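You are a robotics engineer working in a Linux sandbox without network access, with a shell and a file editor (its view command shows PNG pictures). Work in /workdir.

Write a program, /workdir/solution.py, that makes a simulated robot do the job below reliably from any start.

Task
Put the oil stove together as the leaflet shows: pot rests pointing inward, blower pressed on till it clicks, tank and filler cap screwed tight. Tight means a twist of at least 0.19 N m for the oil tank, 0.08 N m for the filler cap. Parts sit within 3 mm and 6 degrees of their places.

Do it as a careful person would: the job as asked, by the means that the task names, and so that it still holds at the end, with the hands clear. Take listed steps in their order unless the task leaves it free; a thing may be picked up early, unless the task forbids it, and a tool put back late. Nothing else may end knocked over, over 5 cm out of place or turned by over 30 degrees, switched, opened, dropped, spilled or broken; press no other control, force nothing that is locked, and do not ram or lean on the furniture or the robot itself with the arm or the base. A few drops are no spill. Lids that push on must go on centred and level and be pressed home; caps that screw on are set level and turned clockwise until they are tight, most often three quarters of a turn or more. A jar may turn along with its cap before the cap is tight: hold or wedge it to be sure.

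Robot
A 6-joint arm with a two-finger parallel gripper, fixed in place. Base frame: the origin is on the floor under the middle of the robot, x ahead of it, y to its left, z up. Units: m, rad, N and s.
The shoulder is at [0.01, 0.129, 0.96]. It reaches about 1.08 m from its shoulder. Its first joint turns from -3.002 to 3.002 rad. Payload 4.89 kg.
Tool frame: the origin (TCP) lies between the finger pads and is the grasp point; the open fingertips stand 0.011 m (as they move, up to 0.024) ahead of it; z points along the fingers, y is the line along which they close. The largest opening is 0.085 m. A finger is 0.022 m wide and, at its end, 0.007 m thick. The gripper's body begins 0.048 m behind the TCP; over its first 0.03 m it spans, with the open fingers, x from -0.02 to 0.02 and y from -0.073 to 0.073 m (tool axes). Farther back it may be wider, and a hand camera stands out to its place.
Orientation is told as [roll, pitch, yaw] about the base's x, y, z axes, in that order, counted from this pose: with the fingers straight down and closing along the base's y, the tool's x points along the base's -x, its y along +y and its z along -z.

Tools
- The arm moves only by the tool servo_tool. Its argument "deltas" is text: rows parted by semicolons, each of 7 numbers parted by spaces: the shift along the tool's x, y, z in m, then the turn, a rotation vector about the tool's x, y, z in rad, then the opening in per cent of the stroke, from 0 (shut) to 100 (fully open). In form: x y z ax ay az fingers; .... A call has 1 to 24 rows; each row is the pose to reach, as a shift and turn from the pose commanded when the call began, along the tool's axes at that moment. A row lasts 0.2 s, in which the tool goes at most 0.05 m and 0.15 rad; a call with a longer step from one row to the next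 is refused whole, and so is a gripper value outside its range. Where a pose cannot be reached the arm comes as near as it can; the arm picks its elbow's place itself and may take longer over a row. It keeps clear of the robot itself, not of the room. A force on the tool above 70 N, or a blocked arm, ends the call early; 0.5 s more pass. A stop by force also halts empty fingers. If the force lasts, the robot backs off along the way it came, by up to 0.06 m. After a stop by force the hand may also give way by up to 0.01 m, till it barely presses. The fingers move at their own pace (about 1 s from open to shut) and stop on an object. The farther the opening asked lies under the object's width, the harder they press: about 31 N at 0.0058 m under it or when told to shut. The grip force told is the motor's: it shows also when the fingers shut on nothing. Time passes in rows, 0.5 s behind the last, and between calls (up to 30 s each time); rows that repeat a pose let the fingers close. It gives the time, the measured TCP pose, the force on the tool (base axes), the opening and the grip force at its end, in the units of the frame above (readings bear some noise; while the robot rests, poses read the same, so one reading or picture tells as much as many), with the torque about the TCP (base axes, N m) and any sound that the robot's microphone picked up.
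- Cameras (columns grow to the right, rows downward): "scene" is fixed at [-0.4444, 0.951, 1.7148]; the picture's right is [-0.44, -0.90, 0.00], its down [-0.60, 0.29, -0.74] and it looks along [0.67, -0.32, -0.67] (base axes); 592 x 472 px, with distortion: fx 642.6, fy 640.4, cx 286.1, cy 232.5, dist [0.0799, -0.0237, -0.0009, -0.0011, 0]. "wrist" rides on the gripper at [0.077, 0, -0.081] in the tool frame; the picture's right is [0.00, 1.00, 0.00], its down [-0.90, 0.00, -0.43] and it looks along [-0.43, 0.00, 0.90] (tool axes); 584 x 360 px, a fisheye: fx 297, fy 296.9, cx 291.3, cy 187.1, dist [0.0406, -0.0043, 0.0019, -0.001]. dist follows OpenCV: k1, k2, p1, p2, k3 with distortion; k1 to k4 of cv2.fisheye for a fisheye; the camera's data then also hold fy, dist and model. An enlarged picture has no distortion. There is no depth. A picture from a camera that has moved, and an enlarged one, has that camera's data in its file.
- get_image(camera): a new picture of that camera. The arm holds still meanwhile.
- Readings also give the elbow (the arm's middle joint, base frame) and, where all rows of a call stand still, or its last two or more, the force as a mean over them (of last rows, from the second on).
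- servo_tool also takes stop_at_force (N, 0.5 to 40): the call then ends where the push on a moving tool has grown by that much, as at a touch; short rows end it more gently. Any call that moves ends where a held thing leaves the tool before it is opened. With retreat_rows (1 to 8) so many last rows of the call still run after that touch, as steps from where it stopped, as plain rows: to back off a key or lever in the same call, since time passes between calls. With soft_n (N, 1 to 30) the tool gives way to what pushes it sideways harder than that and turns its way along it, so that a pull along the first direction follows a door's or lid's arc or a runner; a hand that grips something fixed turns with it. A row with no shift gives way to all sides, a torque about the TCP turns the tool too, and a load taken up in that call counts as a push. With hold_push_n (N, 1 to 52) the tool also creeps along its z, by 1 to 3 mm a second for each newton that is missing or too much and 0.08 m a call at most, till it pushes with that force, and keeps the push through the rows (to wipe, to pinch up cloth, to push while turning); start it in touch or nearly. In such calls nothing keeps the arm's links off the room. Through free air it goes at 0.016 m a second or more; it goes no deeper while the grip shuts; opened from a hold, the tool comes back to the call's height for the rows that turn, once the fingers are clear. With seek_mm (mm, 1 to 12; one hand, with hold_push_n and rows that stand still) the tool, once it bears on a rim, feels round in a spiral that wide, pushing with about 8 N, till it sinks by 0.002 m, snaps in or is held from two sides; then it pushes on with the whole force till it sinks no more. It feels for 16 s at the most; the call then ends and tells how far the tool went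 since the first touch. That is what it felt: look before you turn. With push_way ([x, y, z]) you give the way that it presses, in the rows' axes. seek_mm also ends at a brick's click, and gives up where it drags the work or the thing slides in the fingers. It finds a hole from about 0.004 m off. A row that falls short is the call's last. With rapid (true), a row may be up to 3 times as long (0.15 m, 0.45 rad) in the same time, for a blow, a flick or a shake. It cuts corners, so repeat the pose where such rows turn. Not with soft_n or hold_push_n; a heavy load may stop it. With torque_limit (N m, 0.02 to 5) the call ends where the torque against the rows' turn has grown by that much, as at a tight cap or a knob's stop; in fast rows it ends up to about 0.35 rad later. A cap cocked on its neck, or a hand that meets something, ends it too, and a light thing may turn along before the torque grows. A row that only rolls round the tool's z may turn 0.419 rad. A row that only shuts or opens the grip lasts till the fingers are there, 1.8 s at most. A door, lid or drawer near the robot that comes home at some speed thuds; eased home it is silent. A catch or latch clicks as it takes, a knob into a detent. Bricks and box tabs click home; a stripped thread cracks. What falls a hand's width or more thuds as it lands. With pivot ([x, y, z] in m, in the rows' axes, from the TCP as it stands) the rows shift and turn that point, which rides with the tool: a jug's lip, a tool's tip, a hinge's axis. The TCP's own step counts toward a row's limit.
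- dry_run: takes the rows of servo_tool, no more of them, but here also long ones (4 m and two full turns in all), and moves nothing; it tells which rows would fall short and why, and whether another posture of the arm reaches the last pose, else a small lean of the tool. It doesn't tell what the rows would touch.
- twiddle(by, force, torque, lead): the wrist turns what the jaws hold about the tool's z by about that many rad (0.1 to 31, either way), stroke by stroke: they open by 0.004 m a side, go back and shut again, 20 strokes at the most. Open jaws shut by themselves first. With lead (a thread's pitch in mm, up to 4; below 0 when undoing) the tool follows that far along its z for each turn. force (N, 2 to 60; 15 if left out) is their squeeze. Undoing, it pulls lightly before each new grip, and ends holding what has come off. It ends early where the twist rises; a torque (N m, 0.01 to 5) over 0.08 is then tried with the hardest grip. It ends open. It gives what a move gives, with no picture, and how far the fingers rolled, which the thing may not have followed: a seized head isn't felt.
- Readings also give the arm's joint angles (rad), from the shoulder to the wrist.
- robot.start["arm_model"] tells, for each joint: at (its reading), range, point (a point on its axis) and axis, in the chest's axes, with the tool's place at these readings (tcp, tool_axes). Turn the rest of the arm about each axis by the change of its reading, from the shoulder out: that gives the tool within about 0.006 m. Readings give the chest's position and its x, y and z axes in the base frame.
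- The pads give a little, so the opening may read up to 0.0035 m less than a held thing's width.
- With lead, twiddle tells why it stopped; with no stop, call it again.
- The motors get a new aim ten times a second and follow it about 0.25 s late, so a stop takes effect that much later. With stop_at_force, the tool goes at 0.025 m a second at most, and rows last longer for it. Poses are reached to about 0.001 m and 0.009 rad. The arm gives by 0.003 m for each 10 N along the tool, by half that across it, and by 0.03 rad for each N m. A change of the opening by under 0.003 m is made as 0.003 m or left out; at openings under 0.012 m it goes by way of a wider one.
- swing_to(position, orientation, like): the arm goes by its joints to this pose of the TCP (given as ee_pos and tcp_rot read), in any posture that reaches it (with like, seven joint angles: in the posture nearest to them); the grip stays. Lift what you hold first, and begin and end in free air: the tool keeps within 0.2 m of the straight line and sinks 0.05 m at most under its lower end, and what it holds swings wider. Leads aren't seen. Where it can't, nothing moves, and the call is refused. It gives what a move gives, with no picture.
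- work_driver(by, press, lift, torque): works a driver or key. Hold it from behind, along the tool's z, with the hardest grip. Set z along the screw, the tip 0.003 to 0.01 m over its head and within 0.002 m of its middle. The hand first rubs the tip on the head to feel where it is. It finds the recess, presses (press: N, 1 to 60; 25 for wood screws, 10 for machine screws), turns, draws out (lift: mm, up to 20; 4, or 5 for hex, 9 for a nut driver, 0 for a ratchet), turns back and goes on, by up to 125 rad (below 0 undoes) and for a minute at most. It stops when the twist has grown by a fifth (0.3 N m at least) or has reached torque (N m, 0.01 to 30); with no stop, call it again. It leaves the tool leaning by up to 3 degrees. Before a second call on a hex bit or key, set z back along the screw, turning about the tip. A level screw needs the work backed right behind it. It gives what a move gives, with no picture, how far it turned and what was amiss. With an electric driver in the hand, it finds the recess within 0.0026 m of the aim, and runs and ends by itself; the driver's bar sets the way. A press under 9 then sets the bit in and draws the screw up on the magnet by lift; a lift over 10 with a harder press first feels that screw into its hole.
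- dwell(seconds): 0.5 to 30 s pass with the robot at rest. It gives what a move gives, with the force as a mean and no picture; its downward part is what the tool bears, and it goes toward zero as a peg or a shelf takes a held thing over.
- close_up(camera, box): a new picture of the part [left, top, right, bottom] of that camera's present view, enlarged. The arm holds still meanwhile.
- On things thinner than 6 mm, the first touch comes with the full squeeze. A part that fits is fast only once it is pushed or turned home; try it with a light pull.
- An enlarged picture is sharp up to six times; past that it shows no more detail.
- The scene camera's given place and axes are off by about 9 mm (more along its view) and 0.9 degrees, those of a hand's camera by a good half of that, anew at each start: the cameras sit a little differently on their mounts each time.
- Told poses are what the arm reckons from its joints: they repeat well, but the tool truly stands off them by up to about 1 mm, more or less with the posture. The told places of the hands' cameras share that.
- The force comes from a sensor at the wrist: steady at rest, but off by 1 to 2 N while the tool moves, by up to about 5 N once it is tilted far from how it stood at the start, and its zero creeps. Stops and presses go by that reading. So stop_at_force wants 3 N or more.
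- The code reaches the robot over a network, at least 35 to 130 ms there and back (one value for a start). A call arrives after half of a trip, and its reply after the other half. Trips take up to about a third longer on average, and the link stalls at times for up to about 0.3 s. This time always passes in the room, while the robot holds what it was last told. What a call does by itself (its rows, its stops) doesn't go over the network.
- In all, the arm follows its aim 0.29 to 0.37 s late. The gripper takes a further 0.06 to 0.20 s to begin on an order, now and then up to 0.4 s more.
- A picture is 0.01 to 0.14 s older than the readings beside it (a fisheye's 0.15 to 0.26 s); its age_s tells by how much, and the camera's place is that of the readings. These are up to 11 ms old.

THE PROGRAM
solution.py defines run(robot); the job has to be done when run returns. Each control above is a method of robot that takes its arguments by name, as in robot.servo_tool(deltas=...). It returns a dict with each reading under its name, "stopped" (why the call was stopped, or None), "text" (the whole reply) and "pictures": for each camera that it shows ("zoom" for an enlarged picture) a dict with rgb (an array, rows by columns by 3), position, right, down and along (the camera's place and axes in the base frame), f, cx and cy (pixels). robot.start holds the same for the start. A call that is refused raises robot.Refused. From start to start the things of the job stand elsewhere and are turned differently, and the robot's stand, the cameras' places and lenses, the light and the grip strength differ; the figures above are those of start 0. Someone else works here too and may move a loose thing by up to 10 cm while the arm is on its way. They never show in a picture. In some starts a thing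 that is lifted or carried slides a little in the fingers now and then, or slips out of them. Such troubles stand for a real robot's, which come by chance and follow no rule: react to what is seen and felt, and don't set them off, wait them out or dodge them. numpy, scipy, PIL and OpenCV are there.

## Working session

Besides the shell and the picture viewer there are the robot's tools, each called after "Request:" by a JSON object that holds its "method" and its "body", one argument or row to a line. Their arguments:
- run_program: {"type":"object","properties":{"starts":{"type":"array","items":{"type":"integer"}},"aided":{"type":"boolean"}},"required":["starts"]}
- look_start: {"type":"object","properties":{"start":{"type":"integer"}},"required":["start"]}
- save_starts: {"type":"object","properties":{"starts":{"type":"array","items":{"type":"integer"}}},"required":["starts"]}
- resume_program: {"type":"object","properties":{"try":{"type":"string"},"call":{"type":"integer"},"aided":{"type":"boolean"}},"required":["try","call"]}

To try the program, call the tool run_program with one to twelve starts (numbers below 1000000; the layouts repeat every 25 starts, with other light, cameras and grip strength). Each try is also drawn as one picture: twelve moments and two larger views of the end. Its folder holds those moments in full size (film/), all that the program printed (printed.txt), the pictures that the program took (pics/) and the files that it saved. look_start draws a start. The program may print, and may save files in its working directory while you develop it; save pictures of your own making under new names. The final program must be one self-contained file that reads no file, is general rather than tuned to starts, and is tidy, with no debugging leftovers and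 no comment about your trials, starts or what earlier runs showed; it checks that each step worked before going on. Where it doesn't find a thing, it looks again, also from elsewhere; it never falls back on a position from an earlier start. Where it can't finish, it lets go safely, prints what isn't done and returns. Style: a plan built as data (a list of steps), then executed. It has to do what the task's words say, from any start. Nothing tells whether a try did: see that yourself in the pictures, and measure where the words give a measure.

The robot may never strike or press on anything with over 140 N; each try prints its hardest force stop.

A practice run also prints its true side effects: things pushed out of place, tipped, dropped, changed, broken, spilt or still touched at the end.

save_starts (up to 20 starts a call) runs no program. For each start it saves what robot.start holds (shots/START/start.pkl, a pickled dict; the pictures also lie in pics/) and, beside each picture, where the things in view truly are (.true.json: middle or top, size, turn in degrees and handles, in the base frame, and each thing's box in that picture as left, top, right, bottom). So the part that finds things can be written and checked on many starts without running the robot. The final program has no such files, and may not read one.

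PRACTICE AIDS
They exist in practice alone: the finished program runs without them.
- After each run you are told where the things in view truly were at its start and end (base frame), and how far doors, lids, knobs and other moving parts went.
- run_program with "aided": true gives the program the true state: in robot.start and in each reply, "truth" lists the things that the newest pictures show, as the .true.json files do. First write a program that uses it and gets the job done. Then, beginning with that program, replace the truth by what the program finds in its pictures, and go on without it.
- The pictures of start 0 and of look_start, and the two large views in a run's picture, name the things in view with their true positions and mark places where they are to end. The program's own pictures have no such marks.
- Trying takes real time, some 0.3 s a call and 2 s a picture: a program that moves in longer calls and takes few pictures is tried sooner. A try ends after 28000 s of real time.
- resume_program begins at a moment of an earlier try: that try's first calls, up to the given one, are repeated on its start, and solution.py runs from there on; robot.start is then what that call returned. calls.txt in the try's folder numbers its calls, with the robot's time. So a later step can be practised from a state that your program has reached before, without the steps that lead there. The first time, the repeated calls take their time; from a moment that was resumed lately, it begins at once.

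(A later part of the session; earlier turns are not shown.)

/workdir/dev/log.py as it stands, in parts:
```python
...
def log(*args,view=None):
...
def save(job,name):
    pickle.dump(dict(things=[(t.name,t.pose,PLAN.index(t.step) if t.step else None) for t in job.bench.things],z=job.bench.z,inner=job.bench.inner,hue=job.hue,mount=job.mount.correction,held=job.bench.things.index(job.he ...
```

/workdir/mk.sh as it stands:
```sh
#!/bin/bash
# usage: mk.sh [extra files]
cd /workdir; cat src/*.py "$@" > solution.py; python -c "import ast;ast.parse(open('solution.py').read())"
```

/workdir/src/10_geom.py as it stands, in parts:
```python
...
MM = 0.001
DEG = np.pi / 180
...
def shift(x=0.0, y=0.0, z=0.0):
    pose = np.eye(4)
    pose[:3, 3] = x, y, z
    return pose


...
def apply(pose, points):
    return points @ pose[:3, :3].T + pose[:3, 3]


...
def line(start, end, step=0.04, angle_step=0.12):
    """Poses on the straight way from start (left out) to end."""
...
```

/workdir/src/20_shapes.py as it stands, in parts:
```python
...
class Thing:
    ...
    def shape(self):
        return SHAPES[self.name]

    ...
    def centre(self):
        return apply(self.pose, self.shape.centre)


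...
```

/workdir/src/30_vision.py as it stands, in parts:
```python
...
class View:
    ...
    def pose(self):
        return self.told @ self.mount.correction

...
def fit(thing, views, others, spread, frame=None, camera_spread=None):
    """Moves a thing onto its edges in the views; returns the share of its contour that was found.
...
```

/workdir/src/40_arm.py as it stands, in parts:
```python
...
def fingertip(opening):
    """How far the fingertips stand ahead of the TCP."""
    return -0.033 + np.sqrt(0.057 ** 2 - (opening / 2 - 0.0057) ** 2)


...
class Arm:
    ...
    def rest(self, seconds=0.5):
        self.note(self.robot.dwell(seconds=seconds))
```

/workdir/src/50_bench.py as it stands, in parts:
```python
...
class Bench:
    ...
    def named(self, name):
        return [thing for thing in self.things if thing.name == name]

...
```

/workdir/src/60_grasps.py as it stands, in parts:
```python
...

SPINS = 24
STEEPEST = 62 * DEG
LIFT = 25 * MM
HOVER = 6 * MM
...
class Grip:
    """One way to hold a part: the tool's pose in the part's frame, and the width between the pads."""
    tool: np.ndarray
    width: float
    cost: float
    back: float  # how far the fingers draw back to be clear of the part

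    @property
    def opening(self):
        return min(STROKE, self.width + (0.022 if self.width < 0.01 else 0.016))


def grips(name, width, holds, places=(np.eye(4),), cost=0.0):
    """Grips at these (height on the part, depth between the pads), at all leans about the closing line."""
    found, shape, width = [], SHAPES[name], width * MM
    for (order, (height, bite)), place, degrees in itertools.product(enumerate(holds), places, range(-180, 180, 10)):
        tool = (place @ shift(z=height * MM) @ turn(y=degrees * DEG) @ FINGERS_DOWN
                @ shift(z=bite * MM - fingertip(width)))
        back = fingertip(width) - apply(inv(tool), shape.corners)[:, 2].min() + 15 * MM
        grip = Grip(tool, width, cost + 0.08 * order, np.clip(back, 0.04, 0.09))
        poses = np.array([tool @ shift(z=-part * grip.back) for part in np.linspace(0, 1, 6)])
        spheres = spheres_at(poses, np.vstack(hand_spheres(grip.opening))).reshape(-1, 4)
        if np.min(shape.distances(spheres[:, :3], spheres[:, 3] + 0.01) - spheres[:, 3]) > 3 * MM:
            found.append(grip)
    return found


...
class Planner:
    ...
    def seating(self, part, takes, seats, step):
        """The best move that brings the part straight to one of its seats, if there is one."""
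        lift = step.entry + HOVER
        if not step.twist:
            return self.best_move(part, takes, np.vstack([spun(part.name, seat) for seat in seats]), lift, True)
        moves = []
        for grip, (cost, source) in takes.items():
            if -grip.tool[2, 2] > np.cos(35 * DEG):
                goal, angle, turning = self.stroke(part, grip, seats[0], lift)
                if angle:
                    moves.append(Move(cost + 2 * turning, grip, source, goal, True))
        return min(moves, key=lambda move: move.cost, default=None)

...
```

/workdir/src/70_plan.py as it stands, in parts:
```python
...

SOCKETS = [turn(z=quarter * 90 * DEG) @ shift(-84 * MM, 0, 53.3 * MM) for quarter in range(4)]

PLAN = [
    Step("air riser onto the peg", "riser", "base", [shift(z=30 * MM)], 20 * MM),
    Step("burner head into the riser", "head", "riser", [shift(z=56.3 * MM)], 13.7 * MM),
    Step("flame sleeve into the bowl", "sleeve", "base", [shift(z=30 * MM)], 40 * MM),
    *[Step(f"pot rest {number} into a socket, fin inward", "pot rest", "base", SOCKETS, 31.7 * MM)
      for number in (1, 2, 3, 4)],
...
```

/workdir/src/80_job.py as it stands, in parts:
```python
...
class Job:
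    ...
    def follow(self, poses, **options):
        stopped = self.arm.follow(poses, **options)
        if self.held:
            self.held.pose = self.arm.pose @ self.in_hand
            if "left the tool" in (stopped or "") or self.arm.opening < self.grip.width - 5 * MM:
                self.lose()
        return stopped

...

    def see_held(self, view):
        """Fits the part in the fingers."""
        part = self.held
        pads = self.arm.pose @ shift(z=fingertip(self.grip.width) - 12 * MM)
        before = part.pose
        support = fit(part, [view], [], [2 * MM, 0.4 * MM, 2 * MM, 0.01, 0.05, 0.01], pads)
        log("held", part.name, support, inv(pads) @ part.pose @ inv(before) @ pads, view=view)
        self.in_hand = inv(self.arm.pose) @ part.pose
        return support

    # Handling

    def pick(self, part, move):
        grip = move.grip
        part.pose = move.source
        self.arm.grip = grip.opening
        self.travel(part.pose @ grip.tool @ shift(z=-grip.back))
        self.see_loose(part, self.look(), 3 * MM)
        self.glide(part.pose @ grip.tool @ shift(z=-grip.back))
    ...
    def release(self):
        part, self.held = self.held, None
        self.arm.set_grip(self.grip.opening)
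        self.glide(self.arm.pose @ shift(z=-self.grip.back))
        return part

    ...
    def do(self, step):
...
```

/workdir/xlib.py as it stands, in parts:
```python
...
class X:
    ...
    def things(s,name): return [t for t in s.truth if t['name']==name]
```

View /workdir/v/a.png

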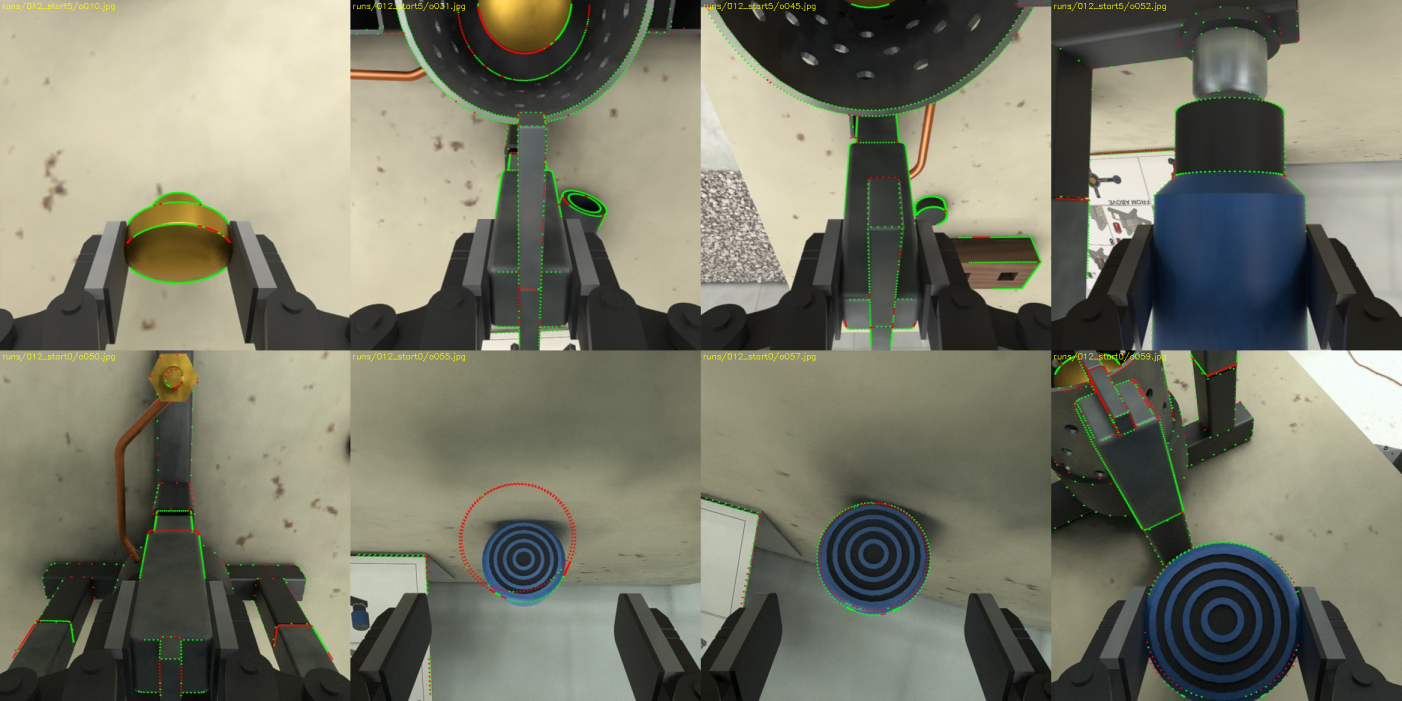

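```bash
cd /workdir; export OMP_NUM_THREADS=1
python - <<'E'
p='src/60_grasps.py';s=open(p).read()
s=s.replace('''    back: float  # how far the fingers draw back to be clear of the part
''','''    back: float   # how far the fingers draw back to be clear of the part
    blind: bool   # the camera looks along the part, and sees neither its lean nor what is under it
''')
s=s.replace('''        grip = Grip(tool, width, cost + 0.08 * order, np.clip(back, 0.04, 0.09))
''','''        sight = apply(tool, CAMERA) - [0, 0, shape.centre[2]]
        blind = abs(sight[2]) > np.cos(22 * DEG) * norm(sight)
        grip = Grip(tool, width, cost + 0.08 * order + 0.3 * blind, np.clip(back, 0.04, 0.09), blind)
''')
s=s.replace('''        lift = step.entry + HOVER
''','''        lift = step.entry + HOVER
        takes = {grip: take for grip, take in takes.items() if not grip.blind}
''')
s=s.replace("SPINS = 24\n","CAMERA = np.array([0.077, 0, -0.081])\nSPINS = 24\n")
open(p,'w').write(s)
p='src/80_job.py';s=open(p).read()
a=s.index('    def see_held(');b=s.index('    # Handling')
s=s[:a]+'''    def see_held(self, view):
        """Fits the part in the fingers: as it was, unless it has clearly slid."""
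        part = self.held
        pads = self.arm.pose @ shift(z=fingertip(self.grip.width) - 12 * MM)
        before, rated = part.pose, []
        for slide, swing, doubt in (0.4 * MM, 0.004, 0), (2.5 * MM, 0.05, 0.05), (7 * MM, 0.16, 0.1):
            seen = Thing(part.name, before)
            spread = [slide, 0.4 * MM, slide, 0.005, 0.01 * swing if self.grip.blind else swing, 0.005]
            support = fit(seen, [view], [], spread, pads)
            rated.append((support - doubt, support, seen.pose))
        _, support, part.pose = max(rated, key=lambda entry: entry[0])
        log("held", part.name, np.array([r[1] for r in rated]), inv(pads) @ part.pose @ inv(before) @ pads, view=view)
        self.in_hand = inv(self.arm.pose) @ part.pose
        return support

'''+s[b:]
open(p,'w').write(s)
p='src/70_plan.py';s=open(p).read()
s=s.replace("53.3 * MM","54.7 * MM").replace("SOCKETS, 31.7 * MM","SOCKETS, 30.3 * MM")
open(p,'w').write(s)
p='dev/log.py';s=open(p).read()
s=s.replace("job.grip.cost,job.grip.back)","job.grip.cost,job.grip.back,job.grip.blind)")
s+='''
def restore(robot,name):
    S=pickle.load(open(name,'rb'));robot.start=S['start'];job=Job(robot);JOB[0]=job
    job.bench.things=[Thing(n,p,None if i is None else PLAN[i]) for n,p,i in S['things']]
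    job.bench.z,job.bench.inner,job.hue,job.mount.correction=S['z'],S['inner'],S['hue'],S['mount']
    job.arm.grip=S['g'];job.arm.rest()
    if S['held'] is not None: job.held=job.bench.things[S['held']];job.in_hand=S['in_hand'];job.grip=Grip(*(tuple(S['grip'])+(False,))[:5])
    return job
def tail(job):
    return ' | '.join(l for l in job.arm.text.split('\\n') if not l.startswith(('clock','ee_pos','tcp_rot','ft_force','wrist_torque','opening','grasp_force','joint','elbow','chest','mean force')))[:260]
def tru(robot,*names):
    r=robot.get_image(camera='scene')
    print('   truth',[(t['name'],t['centre'],t['yaw'],t['tilt']) for t in r.get('truth',[]) if any(n in t['name'] for n in names)])
'''
open(p,'w').write(s)
E
cat > dev/e2.py <<'E'

def run(robot):
    job=restore(robot,'/workdir/runs/012_start5/state8.pkl');arm=job.arm
    base=job.bench.named('base')[0]
    log('start',inv(base.pose)@job.held.pose,arm.force)
    for F in (5,10,15,20,30):
        way=arm.pose[:3,:3].T@[0,0,-1.]
        job.follow([arm.pose]*8,hold_push_n=F,push_way=[float(x) for x in way])
        log(F,inv(base.pose)@job.held.pose,arm.force,tail(job))
    job.follow(line(arm.pose,shift(z=.006)@arm.pose,.001));arm.rest();log('back',inv(base.pose)@job.held.pose,arm.force,tail(job))
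    job.follow(line(arm.pose,shift(z=.004)@arm.pose,.001));arm.rest();log('back',inv(base.pose)@job.held.pose,arm.force,tail(job))
    tru(robot,'blower')
    job.release().step=PLAN[7]
    tru(robot,'blower')
    job.planner.seating0=job.planner.seating
    job.planner.seating=lambda part,takes,seats,step: job.planner.seating0(part,{g:t for g,t in takes.items() if -g.tool[2,2]>.99},seats,step)
    job.do(PLAN[8]);print(tail(job))
    save(job,'state9.pkl')
E
./mk.sh dev/log.py dev/e2.py
```

```text
(no output)
```

Request:
{"method": "resume_program", "body": {
  "try": "012_start5",
  "call": 182,
  "aided": true
}}

```text
start 5: the program crashed; ended at 506 s after 69 calls; force stops 0; side effects: none; picture: runs/013_start5/film.png
truly, at the start (base frame, m): stove base middle [0.615, -0.1, 0.791], turned -90.0 degrees; air riser middle [0.646, 0.15, 0.775], turned -110.0 degrees; brass burner head middle [0.854, 0.292, 0.753], turned -76.0 degrees; flame sleeve middle [0.834, 0.097, 0.794], turned 23.0 degrees; pot rest middle [0.841, -0.38, 0.795], turned 143.0 degrees; pot rest middle [0.529, -0.38, 0.795], turned 146.0 degrees; pot rest middle [0.787, -0.184, 0.795], turned 1.0 degrees; pot rest middle [0.801, -0.576, 0.795], turned -55.0 degrees; battery blower middle [0.799, -0.06, 0.767], turned -17.0 degrees; oil tank middle [0.628, 0.271, 0.768], turned -109.0 degrees; filler cap middle [0.68, -0.362, 0.747], turned -10.0 degrees; pot rest block middle [0.697, -0.46, 0.758], turned 0.0 degrees
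truly, at the end (base frame, m): stove base middle [0.615, -0.1, 0.791], turned -90.0 degrees; air riser middle [0.615, -0.1, 0.807], turned -148.0 degrees; brass burner head middle [0.615, -0.1, 0.842], turned -166.0 degrees; flame sleeve middle [0.615, -0.101, 0.826], turned 12.0 degrees; pot rest middle [0.614, -0.038, 0.852], turned 90.0 degrees; pot rest middle [0.553, -0.1, 0.852], turned -180.0 degrees; pot rest middle [0.677, -0.1, 0.852], turned 1.0 degrees; pot rest middle [0.615, -0.163, 0.852], turned -90.0 degrees; battery blower middle [0.614, 0.065, 0.813], turned 155.0 degrees; oil tank middle [0.528, 0.73, 0.768], turned -92.0 degrees; filler cap middle [0.68, -0.362, 0.747], turned -10.0 degrees
1.07 3.05] 
10 <-165.1 -0.3 29.9 mm 0.4 -0.3 75.0 deg> [2.53 -1.05 7.87] 
15 <-165.1 0.0 29.8 mm 0.5 -0.6 74.9 deg> [1.86 -1.66 12.7] 
20 <-164.6 1.0 28.8 mm 0.8 -0.9 74.9 deg> [3.26 -1.44 16.6] heard: snap
30 <-165.1 0.7 23.1 mm 1.1 -1.1 74.8 deg> [3.56 -1.21 23.2] 
back <-165.1 0.4 23.0 mm 0.8 -0.7 74.9 deg> [3.05 -1.2 7.76] 
back <-165.2 -0.2 22.9 mm 0.3 -0.2 74.9 deg> [0.95 -0.85 -5.13] 
   truth [('battery blower', [0.614, 0.065, 0.813], 155.0, 0)]
   truth [('battery blower', [0.614, 0.065, 0.813], 155.0, 0)]
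move False <642.9 315.2 766.5 mm 83.3 59.0 -83.3 deg> <-1.1 0.0 56.9 mm 0.0 130.0 0.0 deg> <618.7 277.1 738.5 mm 0.0 0.0 15.0 deg>
loose tank 0.7031 #1
gripped 0.0553 0.056
lifted 0.0553 [0.3 -1.46 -2.82]
held tank [0.994 1 1] <-0.9 0.3 1.0 mm -0.1 -0.1 0.2 deg> #2
held tank [0.987 0.987 0.987] <0.6 -0.1 -0.3 mm 0.0 0.1 0.0 deg> #3
put down True 0.0001326 [1.4 -1.6 -3]
loose tank 0.7839 #4
move True <618.7 277.6 738.6 mm -0.0 0.0 13.7 deg> <0.0 0.0 57.5 mm 0.0 180.0 0.0 deg> <614.6 -264.7 833.5 mm 0.1 0.0 120.2 deg>
loose tank 0.8988 #5
gripped 0.0555 0.056
lifted 0.0555 [0.62 0.16 -3.16]
held tank [0.786 0.795 0.792] <-0.5 -0.2 -0.6 mm -0.2 0.2 -0.0 deg> #6
Setback: the tank slipped out of the fingers
check blower 0.5719 4 <0.4 -0.1 1.6 mm -0.0 0.0 -0.9 deg>
found tank
missing ['tank'] #7
check leaflet 0.8531 1 <0.7 -1.1 -1.0 mm 0.0 0.0 0.0 deg>
check block 0.9679 4 <0.1 -0.1 0.0 mm 0.0 -0.0 -0.0 deg>
check sleeve 0.7776 2 <-0.2 0.4 0.1 mm 0.0 0.0 0.0 deg>
check blower 0.6258 6 <0.5 -0.0 1.7 mm -0.0 -0.0 3.2 deg>
check pot rest 0.8264 2 <0.8 -0.1 -1.2 mm 0.0 0.0 0.2 deg>
check pot rest 0.7733 2 <0.0 -0.3 0.3 mm -0.0 0.0 0.1 deg>
check pot rest 0.7604 3 <0.6 -0.2 0.8 mm -0.0 -0.0 -0.0 deg>
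check pot rest 0.8019 3 <0.8 -0.3 0.4 mm -0.0 -0.0 -0.2 deg>
check cap 0.9438 4 <-0.0 -0.2 -0.0 mm 0.0 0.0 2.4 deg>
check head 0.7067 2 <0.3 0.6 -0.9 mm 0.0 0.0 -1.6 deg>
found tank
missing ['tank'] #8
Traceback (most recent call last):
  File "solution.py", line 1378, in run
    job.do(PLAN[8]);print(tail(job))
    ~~~~~~^^^^^^^^^
  File "solution.py", line 1296, in do
    return self.attempt(step)
           ~~~~~~~~~~~~^^^^^^
  File "solution.py", line 1311, in attempt
    part = parts[0]
           ~~~~~^^^
IndexError: list index out of range
```

```bash
cd /workdir && ls && wc -l src/*.py && cat mk.sh && cat src/10_geom.py src/20_shapes.py
```

```text
base_fit.pkl
dev
grip.pkl
load.py
m2.py
m3.py
m4.py
meas.pkl
meas.py
mk.sh
mont.py
o1.txt
o2.txt
pics
runs
shots
solution.py
src
start0
t.py
t2.py
tp.py
v
xlib.py
   74 src/10_geom.py
  227 src/20_shapes.py
  357 src/30_vision.py
  134 src/40_arm.py
   87 src/50_bench.py
  166 src/60_grasps.py
   27 src/70_plan.py
  252 src/80_job.py
 1324 total
#!/bin/bash
# usage: mk.sh [extra files]
cd /workdir; cat src/*.py "$@" > solution.py; python -c "import ast;ast.parse(open('solution.py').read())"
"""Puts the oil stove together in the order of its leaflet.

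The parts are found and measured by fitting their known shapes to the pictures of the hand's
camera.  Each step of PLAN brings one part upright into the hand, lines it up over its seat by
sight, seats it by feel, and looks at the result.  Poses are 4x4 matrices; units are m, rad, N.
"""
import functools
import itertools
from dataclasses import dataclass

import cv2
import numpy as np
from numpy.linalg import inv, norm
from scipy.ndimage import maximum_filter
from scipy.spatial import ConvexHull, cKDTree
from scipy.spatial.transform import Rotation

MM = 0.001
DEG = np.pi / 180


class Setback(Exception):
    """Something did not go as planned; the step can be taken up again."""


# ------------------------------------------------------------------------------------ geometry

def shift(x=0.0, y=0.0, z=0.0):
    pose = np.eye(4)
    pose[:3, 3] = x, y, z
    return pose


def turn(x=0.0, y=0.0, z=0.0):
    """The rotation with this rotation vector."""
    pose = np.eye(4)
    pose[:3, :3] = Rotation.from_rotvec([x, y, z]).as_matrix()
    return pose


def apply(pose, points):
    return points @ pose[:3, :3].T + pose[:3, 3]


def rotation_vector(pose):
    return Rotation.from_matrix(pose[..., :3, :3]).as_rotvec()


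def gap(first, second):
    """Distance and angle between two poses."""
    step = inv(first) @ second
    return norm(step[:3, 3]), norm(rotation_vector(step))


def line(start, end, step=0.04, angle_step=0.12):
    """Poses on the straight way from start (left out) to end."""
    distance, angle = gap(start, end)
    count = max(1, int(np.ceil(max(distance / step, angle / angle_step))))
    whole = inv(start) @ end
    return [start @ shift(*whole[:3, 3] * part) @ turn(*rotation_vector(whole) * part)
            for part in np.arange(1, count + 1) / count]


def lean(pose):
    """Angle between a pose's z axis and the vertical."""
    return np.arccos(np.clip(pose[2, 2], -1, 1))


def heading(pose):
    return np.arctan2(pose[1, 0], pose[0, 0])


FINGERS_DOWN = np.diag([-1.0, 1.0, -1.0, 1.0])


# -------------------------------------------------------------------------------------- shapes
# Shapes are drawn in mm, as stacks of rings.  A part's frame is at its foot with z up, as it
# sits on the finished stove.  The base's x points to the valve, a pot rest's x along its fin.

def outline(corners, phase=0.0):
    angles = phase + np.arange(corners) * 2 * np.pi / corners
    return np.c_[np.cos(angles), np.sin(angles)]


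def square(half, rounding=0.0):
    corners = outline(4, np.pi / 4) * np.sqrt(2) * (half - rounding)
    if not rounding:
        return corners
    return np.repeat(corners, 3, axis=0) + rounding * outline(8)[[0, 1, 2, 2, 3, 4, 4, 5, 6, 6, 7, 0]]


def loft(section, profile, place=np.eye(4)):
    """The solid swept by a section as it is scaled and raised by the profile's (scale, z)."""
    return apply(place, np.array([np.c_[section * scale, np.full(len(section), z)] for scale, z in profile]))


def lathe(profile, x=0.0):
    return loft(outline(40) * 1.002, profile, shift(x))


def prism(section, low, high, place=np.eye(4)):
    middle = np.mean(section, axis=0)
    return loft(section - middle, [(0, low), (1, low), (1, high), (0, high)], place @ shift(*middle))


def plate(corners, half_thickness):
    """A flat piece with these (x, z) corners."""
    return prism(np.array(corners, float), -half_thickness, half_thickness, turn(x=90 * DEG))


def pipe(start, end, radius):
    way = np.subtract(end, start)
    place = shift(*start) @ turn(z=np.arctan2(way[1], way[0])) @ turn(y=np.arccos(way[2] / norm(way)))
    return prism(outline(8) * radius, 0, norm(way), place)


def thinned(points, spacing):
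    """Indices of one point from each cube of this size."""
    return np.unique(np.floor(points / spacing), axis=0, return_index=True)[1]


class Shape:
    """Faces, edge samples and surface points of a rigid thing made of (paint, solid) pieces.

    Pieces without paint only count as obstacles.
    """

    def __init__(self, *pieces):
        self.solids = [solid * MM for paint, solid in pieces if paint]
        faces, edges, skin, paints = [], [], [], []
        for paint, solid in pieces:
            rings, onward = solid * MM, np.roll(solid * MM, -1, axis=1)
            quads = np.stack([rings[:-1], onward[:-1], onward[1:], rings[1:]], axis=2)
            normals = np.cross(quads[:, :, 2] - quads[:, :, 0], quads[:, :, 3] - quads[:, :, 1])
            normals /= norm(normals, axis=2, keepdims=True)
            skin.append(np.vstack([self.cover(quad) for quad in quads.reshape(-1, 4, 3)]))
            paints += [paint] * len(skin[-1])
            if paint:
                faces.append(np.concatenate([quads, normals[:, :, None]], axis=2).reshape(-1, 5, 3))
                for ends, axis in ((rings[1:], 1), (onward[:-1], 0)):
                    edge = np.stack([rings[:-1], ends, normals, np.roll(normals, 1, axis)], axis=2)
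                    edges.append(edge.reshape(-1, 4, 3))
        faces, edges, skin = np.vstack(faces), np.vstack(edges), np.vstack(skin)
        self.quads, self.normals = faces[:, :4], faces[:, 4]
        keep = thinned(skin, 3.5 * MM)
        self.skin, self.paints = skin[keep], np.array(paints)[keep]
        self.corners = np.vstack([solid.reshape(-1, 3) for solid in self.solids])
        self.centre = (self.corners.min(axis=0) + self.corners.max(axis=0)) / 2
        self.radius = norm(self.corners - self.centre, axis=1).max()
        self.tree = cKDTree(self.skin)
        self.spheres = np.pad(self.skin[thinned(self.skin, 9 * MM)], ((0, 0), (0, 1)), constant_values=1 * MM)

        lengths, bends = norm(edges[:, 1] - edges[:, 0], axis=1), np.sum(edges[:, 2] * edges[:, 3], axis=1)
        counts = np.where((lengths > 1e-6) & (bends < 0.9999), np.ceil(lengths / (self.radius / 50)), 0).astype(int)
        edges = np.repeat(edges, counts, axis=0)
        parts = np.concatenate([(np.arange(count) + 0.5) / count for count in counts if count])
        self.edge_ways = edges[:, 1] - edges[:, 0]
        self.edge_points = edges[:, 0] + parts[:, None] * self.edge_ways
        self.edge_sides = edges[:, 2:]
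        self.edge_sharp = np.repeat(bends < 0.64, counts)

    @staticmethod
    def cover(quad):
        a, b, c, d = quad
        across = np.linspace(0, 1, int(max(norm(b - a), norm(c - d)) / (3 * MM)) + 2)[:, None, None]
        along = np.linspace(0, 1, int(norm(d - a) / (3 * MM)) + 2)[None, :, None]
        return ((a + (b - a) * across) * (1 - along) + (d + (c - d) * across) * along).reshape(-1, 3)

    def distances(self, points, limits):
        """Distance of the points from the surface; exact only where it is under their limits."""
        found = norm(points - np.clip(points, self.tree.mins, self.tree.maxes), axis=1)
        found[found < limits] = self.tree.query(points[found < limits], eps=0.03)[0]
        return found

    def contours(self, eye):
        """Indices of the edge samples that are outlines or creases as seen from the eye."""
        facing = np.einsum("nij,nj->ni", self.edge_sides, eye - self.edge_points) > 0
        return np.flatnonzero((facing[:, 0] != facing[:, 1]) | (self.edge_sharp & facing[:, 0]))

    def hides(self, eye, points):
        """Which of the points this shape hides from the eye."""
        rays = points - eye
        lengths = norm(rays, axis=1)
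        near = norm(np.cross(rays, self.centre - eye), axis=1) < self.radius * lengths
        hidden = np.zeros(len(points), bool)
        if near.any():
            depths = np.sum((self.quads[:, 0] - eye) * self.normals, axis=1)
            quads, normals, rays = self.quads[depths < 0] - eye, self.normals[depths < 0], rays[near]
            hit = depths[depths < 0] / np.minimum(rays @ normals.T, -1e-12) < 1 - 1.5 * MM / lengths[near, None]
            for corner in range(4):
                hit &= rays @ np.cross(quads[:, corner - 1], quads[:, corner]).T <= 1e-15
            hidden[near] = hit.any(axis=1)
        return hidden


def base_shape():
    socket = [(0, 25), (1, 25), (1, 85), (0.85, 85), (0.85, 26), (0, 26)]
    feed = [(165, 10, 80), (120, 45, 66), (60, 45, 57), (35, 35, 50)]
    return Shape(
        ("grey", prism(square(12.5, 2), -190, 190, shift(z=12.5) @ turn(y=90 * DEG))),
        ("grey", prism(square(12.5, 2), -115, 115, shift(z=12.5) @ turn(x=90 * DEG))),
        ("grey", lathe([(0, 25), (50, 25), (50, 70), (45.6, 70), (45.6, 30), (11, 30), (11, 47), (9.1, 50), (0, 50)])),
        *[("grey", loft(square(12.3, 1.5), socket, shift(*84 * way))) for way in outline(4)],
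        ("grey", lathe([(0, 25), (19, 25), (19, 29), (14, 29), (14, 46.3), (12, 50), (0, 50)], -165)),
        ("grey", lathe([(0, 25), (8, 25), (8, 68), (0, 68)], 165)),
        ("brass", prism(outline(6, 30 * DEG) * 12, 68, 93, shift(165))),
        ("brass", lathe([(0, 93), (3.9, 93), (3.9, 101), (0, 101)], 165)),
        *[("", pipe(start, end, 4)) for start, end in zip(feed, feed[1:])])


def tube_shape(inner, outer, height):
    return Shape(("grey", lathe([(inner, 0), (outer, 0), (outer, height), (inner, height), (inner, 0)])))


SHAPES = {
    "base": base_shape(),
    "leaflet": Shape(("paper", plate([(0, 2), (3, 0), (137, 265), (134, 267)], 210)),
                     ("", plate([(0, 0), (193, 0), (136, 260), (130, 260)], 200))),
    "block": Shape(("wood", prism(square(1) * [120, 35], 0, 36))),
    "sleeve": tube_shape(42.3, 44.7, 108),
    "tank": Shape(("red", lathe([(0, 0), (28, 0), (28, 75.4), (12.8, 83), (0, 83)])),
                  ("grey", lathe([(0, 83), (11.8, 83), (11.8, 93.6), (0, 93.6)]))),
    "blower": Shape(("grey", lathe([(14.5, 0), (20, 0), (20, 23), (14.5, 23), (14.5, 0)])),
                    ("blue", lathe([(0, 23), (20, 23), (27, 30), (27, 81.5), (25.5, 84), (0, 84)]))),
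    "head": Shape(("brass", lathe([(0, 0), (9.6, 0), (10.6, 1.5), (10.6, 13.7), (19.9, 13.7), (19.9, 22.9),
                                   (13.9, 26), (7, 26.8), (0, 27)]))),
    "pot rest": Shape(("grey", prism(square(9.75), 0, 31.7)),
                      ("grey", loft(square(12.4, 2), [(0, 31.7), (1, 31.7), (1, 100.5), (0.9, 102), (0, 102)])),
                      ("grey", plate([(-12.3, 102), (12.4, 102), (12.4, 110), (-12.3, 110)], 2.9)),
                      ("grey", plate([(12.4, 76.4), (56, 98.2), (56, 110), (12.4, 110)], 2.9))),
    "riser": tube_shape(11.7, 15, 70),
    "cap": Shape(("grey", lathe([(0, 12), (12.5, 12), (12.5, 0), (16.9, 0), (16.9, 15), (0, 15)]))),
}
FIXTURES = ("base", "leaflet", "block")
COUNTS = {name: 4 if name == "pot rest" else 1 for name in SHAPES}
BASE_FEET = 2 * MM

# The ways in which a thing can rest on the bench, as turns from upright.
UPRIGHT, LYING, INVERTED = np.eye(4), turn(y=90 * DEG), turn(y=180 * DEG)
RESTING = {
    "base": [UPRIGHT], "leaflet": [UPRIGHT], "block": [UPRIGHT],
    "sleeve": [UPRIGHT, LYING],
    "tank": [UPRIGHT, LYING],
    "blower": [UPRIGHT, LYING, INVERTED],
    "head": [UPRIGHT, turn(y=54 * DEG), LYING, INVERTED],
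    "pot rest": [UPRIGHT, turn(x=90 * DEG), turn(x=-90 * DEG), turn(y=-90 * DEG)],
    "riser": [UPRIGHT, LYING],
    "cap": [UPRIGHT, LYING, INVERTED],
}


def is_round(name):
    return name not in FIXTURES + ("pot rest",)


def stance(name, resting):
    """The pose of a thing that rests so on the plane z = 0, the middle of its axis over the origin."""
    shape = SHAPES[name]
    x, y, _ = apply(resting, shape.centre * [0, 0, 1])
    return shift(-x, -y, BASE_FEET * (name == "base") - apply(resting, shape.corners)[:, 2].min()) @ resting


def headings(name, resting, count):
    """The turns about the vertical that make a difference to a thing resting so."""
    if is_round(name) and abs(resting[2, 2]) > 0.99:
        return [0.0]
    return np.arange(count) * 2 * np.pi / count


@dataclass(eq=False)
class Thing:
    name: str
    pose: np.ndarray
    step: object = None  # the step that has put it on the stove

    @property
    def shape(self):
        return SHAPES[self.name]

    @property
    def centre(self):
        return apply(self.pose, self.shape.centre)


@functools.cache
def hand_spheres(opening):
    """The hand as spheres (x, y, z, radius) in the tool's frame: the fingers, and the rest."""
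    half, tip = opening / 2 / MM, fingertip(opening) / MM

    def rod(start, end, count, xs, radius):
        return [(x, side * y, z, radius) for y, z in np.linspace(start, end, count) for x in xs for side in (1, -1)]

    fingers = (rod((half + 3.6, tip - 3.5), (half + 3.6, tip - 34), 6, (-7.5, -2.5, 2.5, 7.5), 3.6)
               + rod((half + 9, tip - 12), (half + 9, tip - 36), 4, (-4.5, 4.5), 5.8)
               + rod((half + 7, tip - 45), (14, -77), 5, (-12, 0, 12), 7)
               + rod((half + 25, tip - 49), (55 + half / 4, -63 - half * 0.58), 5, (-7, 7), 8)
               + rod((11, -70), (22, -90), 2, (0,), 21))
    body = (rod((20, -118), (20, -118), 1, (-20, 20), 18) + rod((6, -97), (6, -112), 2, (-42,), 18)
            + [(81, 0, -102, 23), (55, 0, -116, 15), (0, 0, -140, 42), (0, 0, -172, 44), (0, 0, -205, 46)])
    return np.array(fingers) * MM, np.array(body) * MM
```

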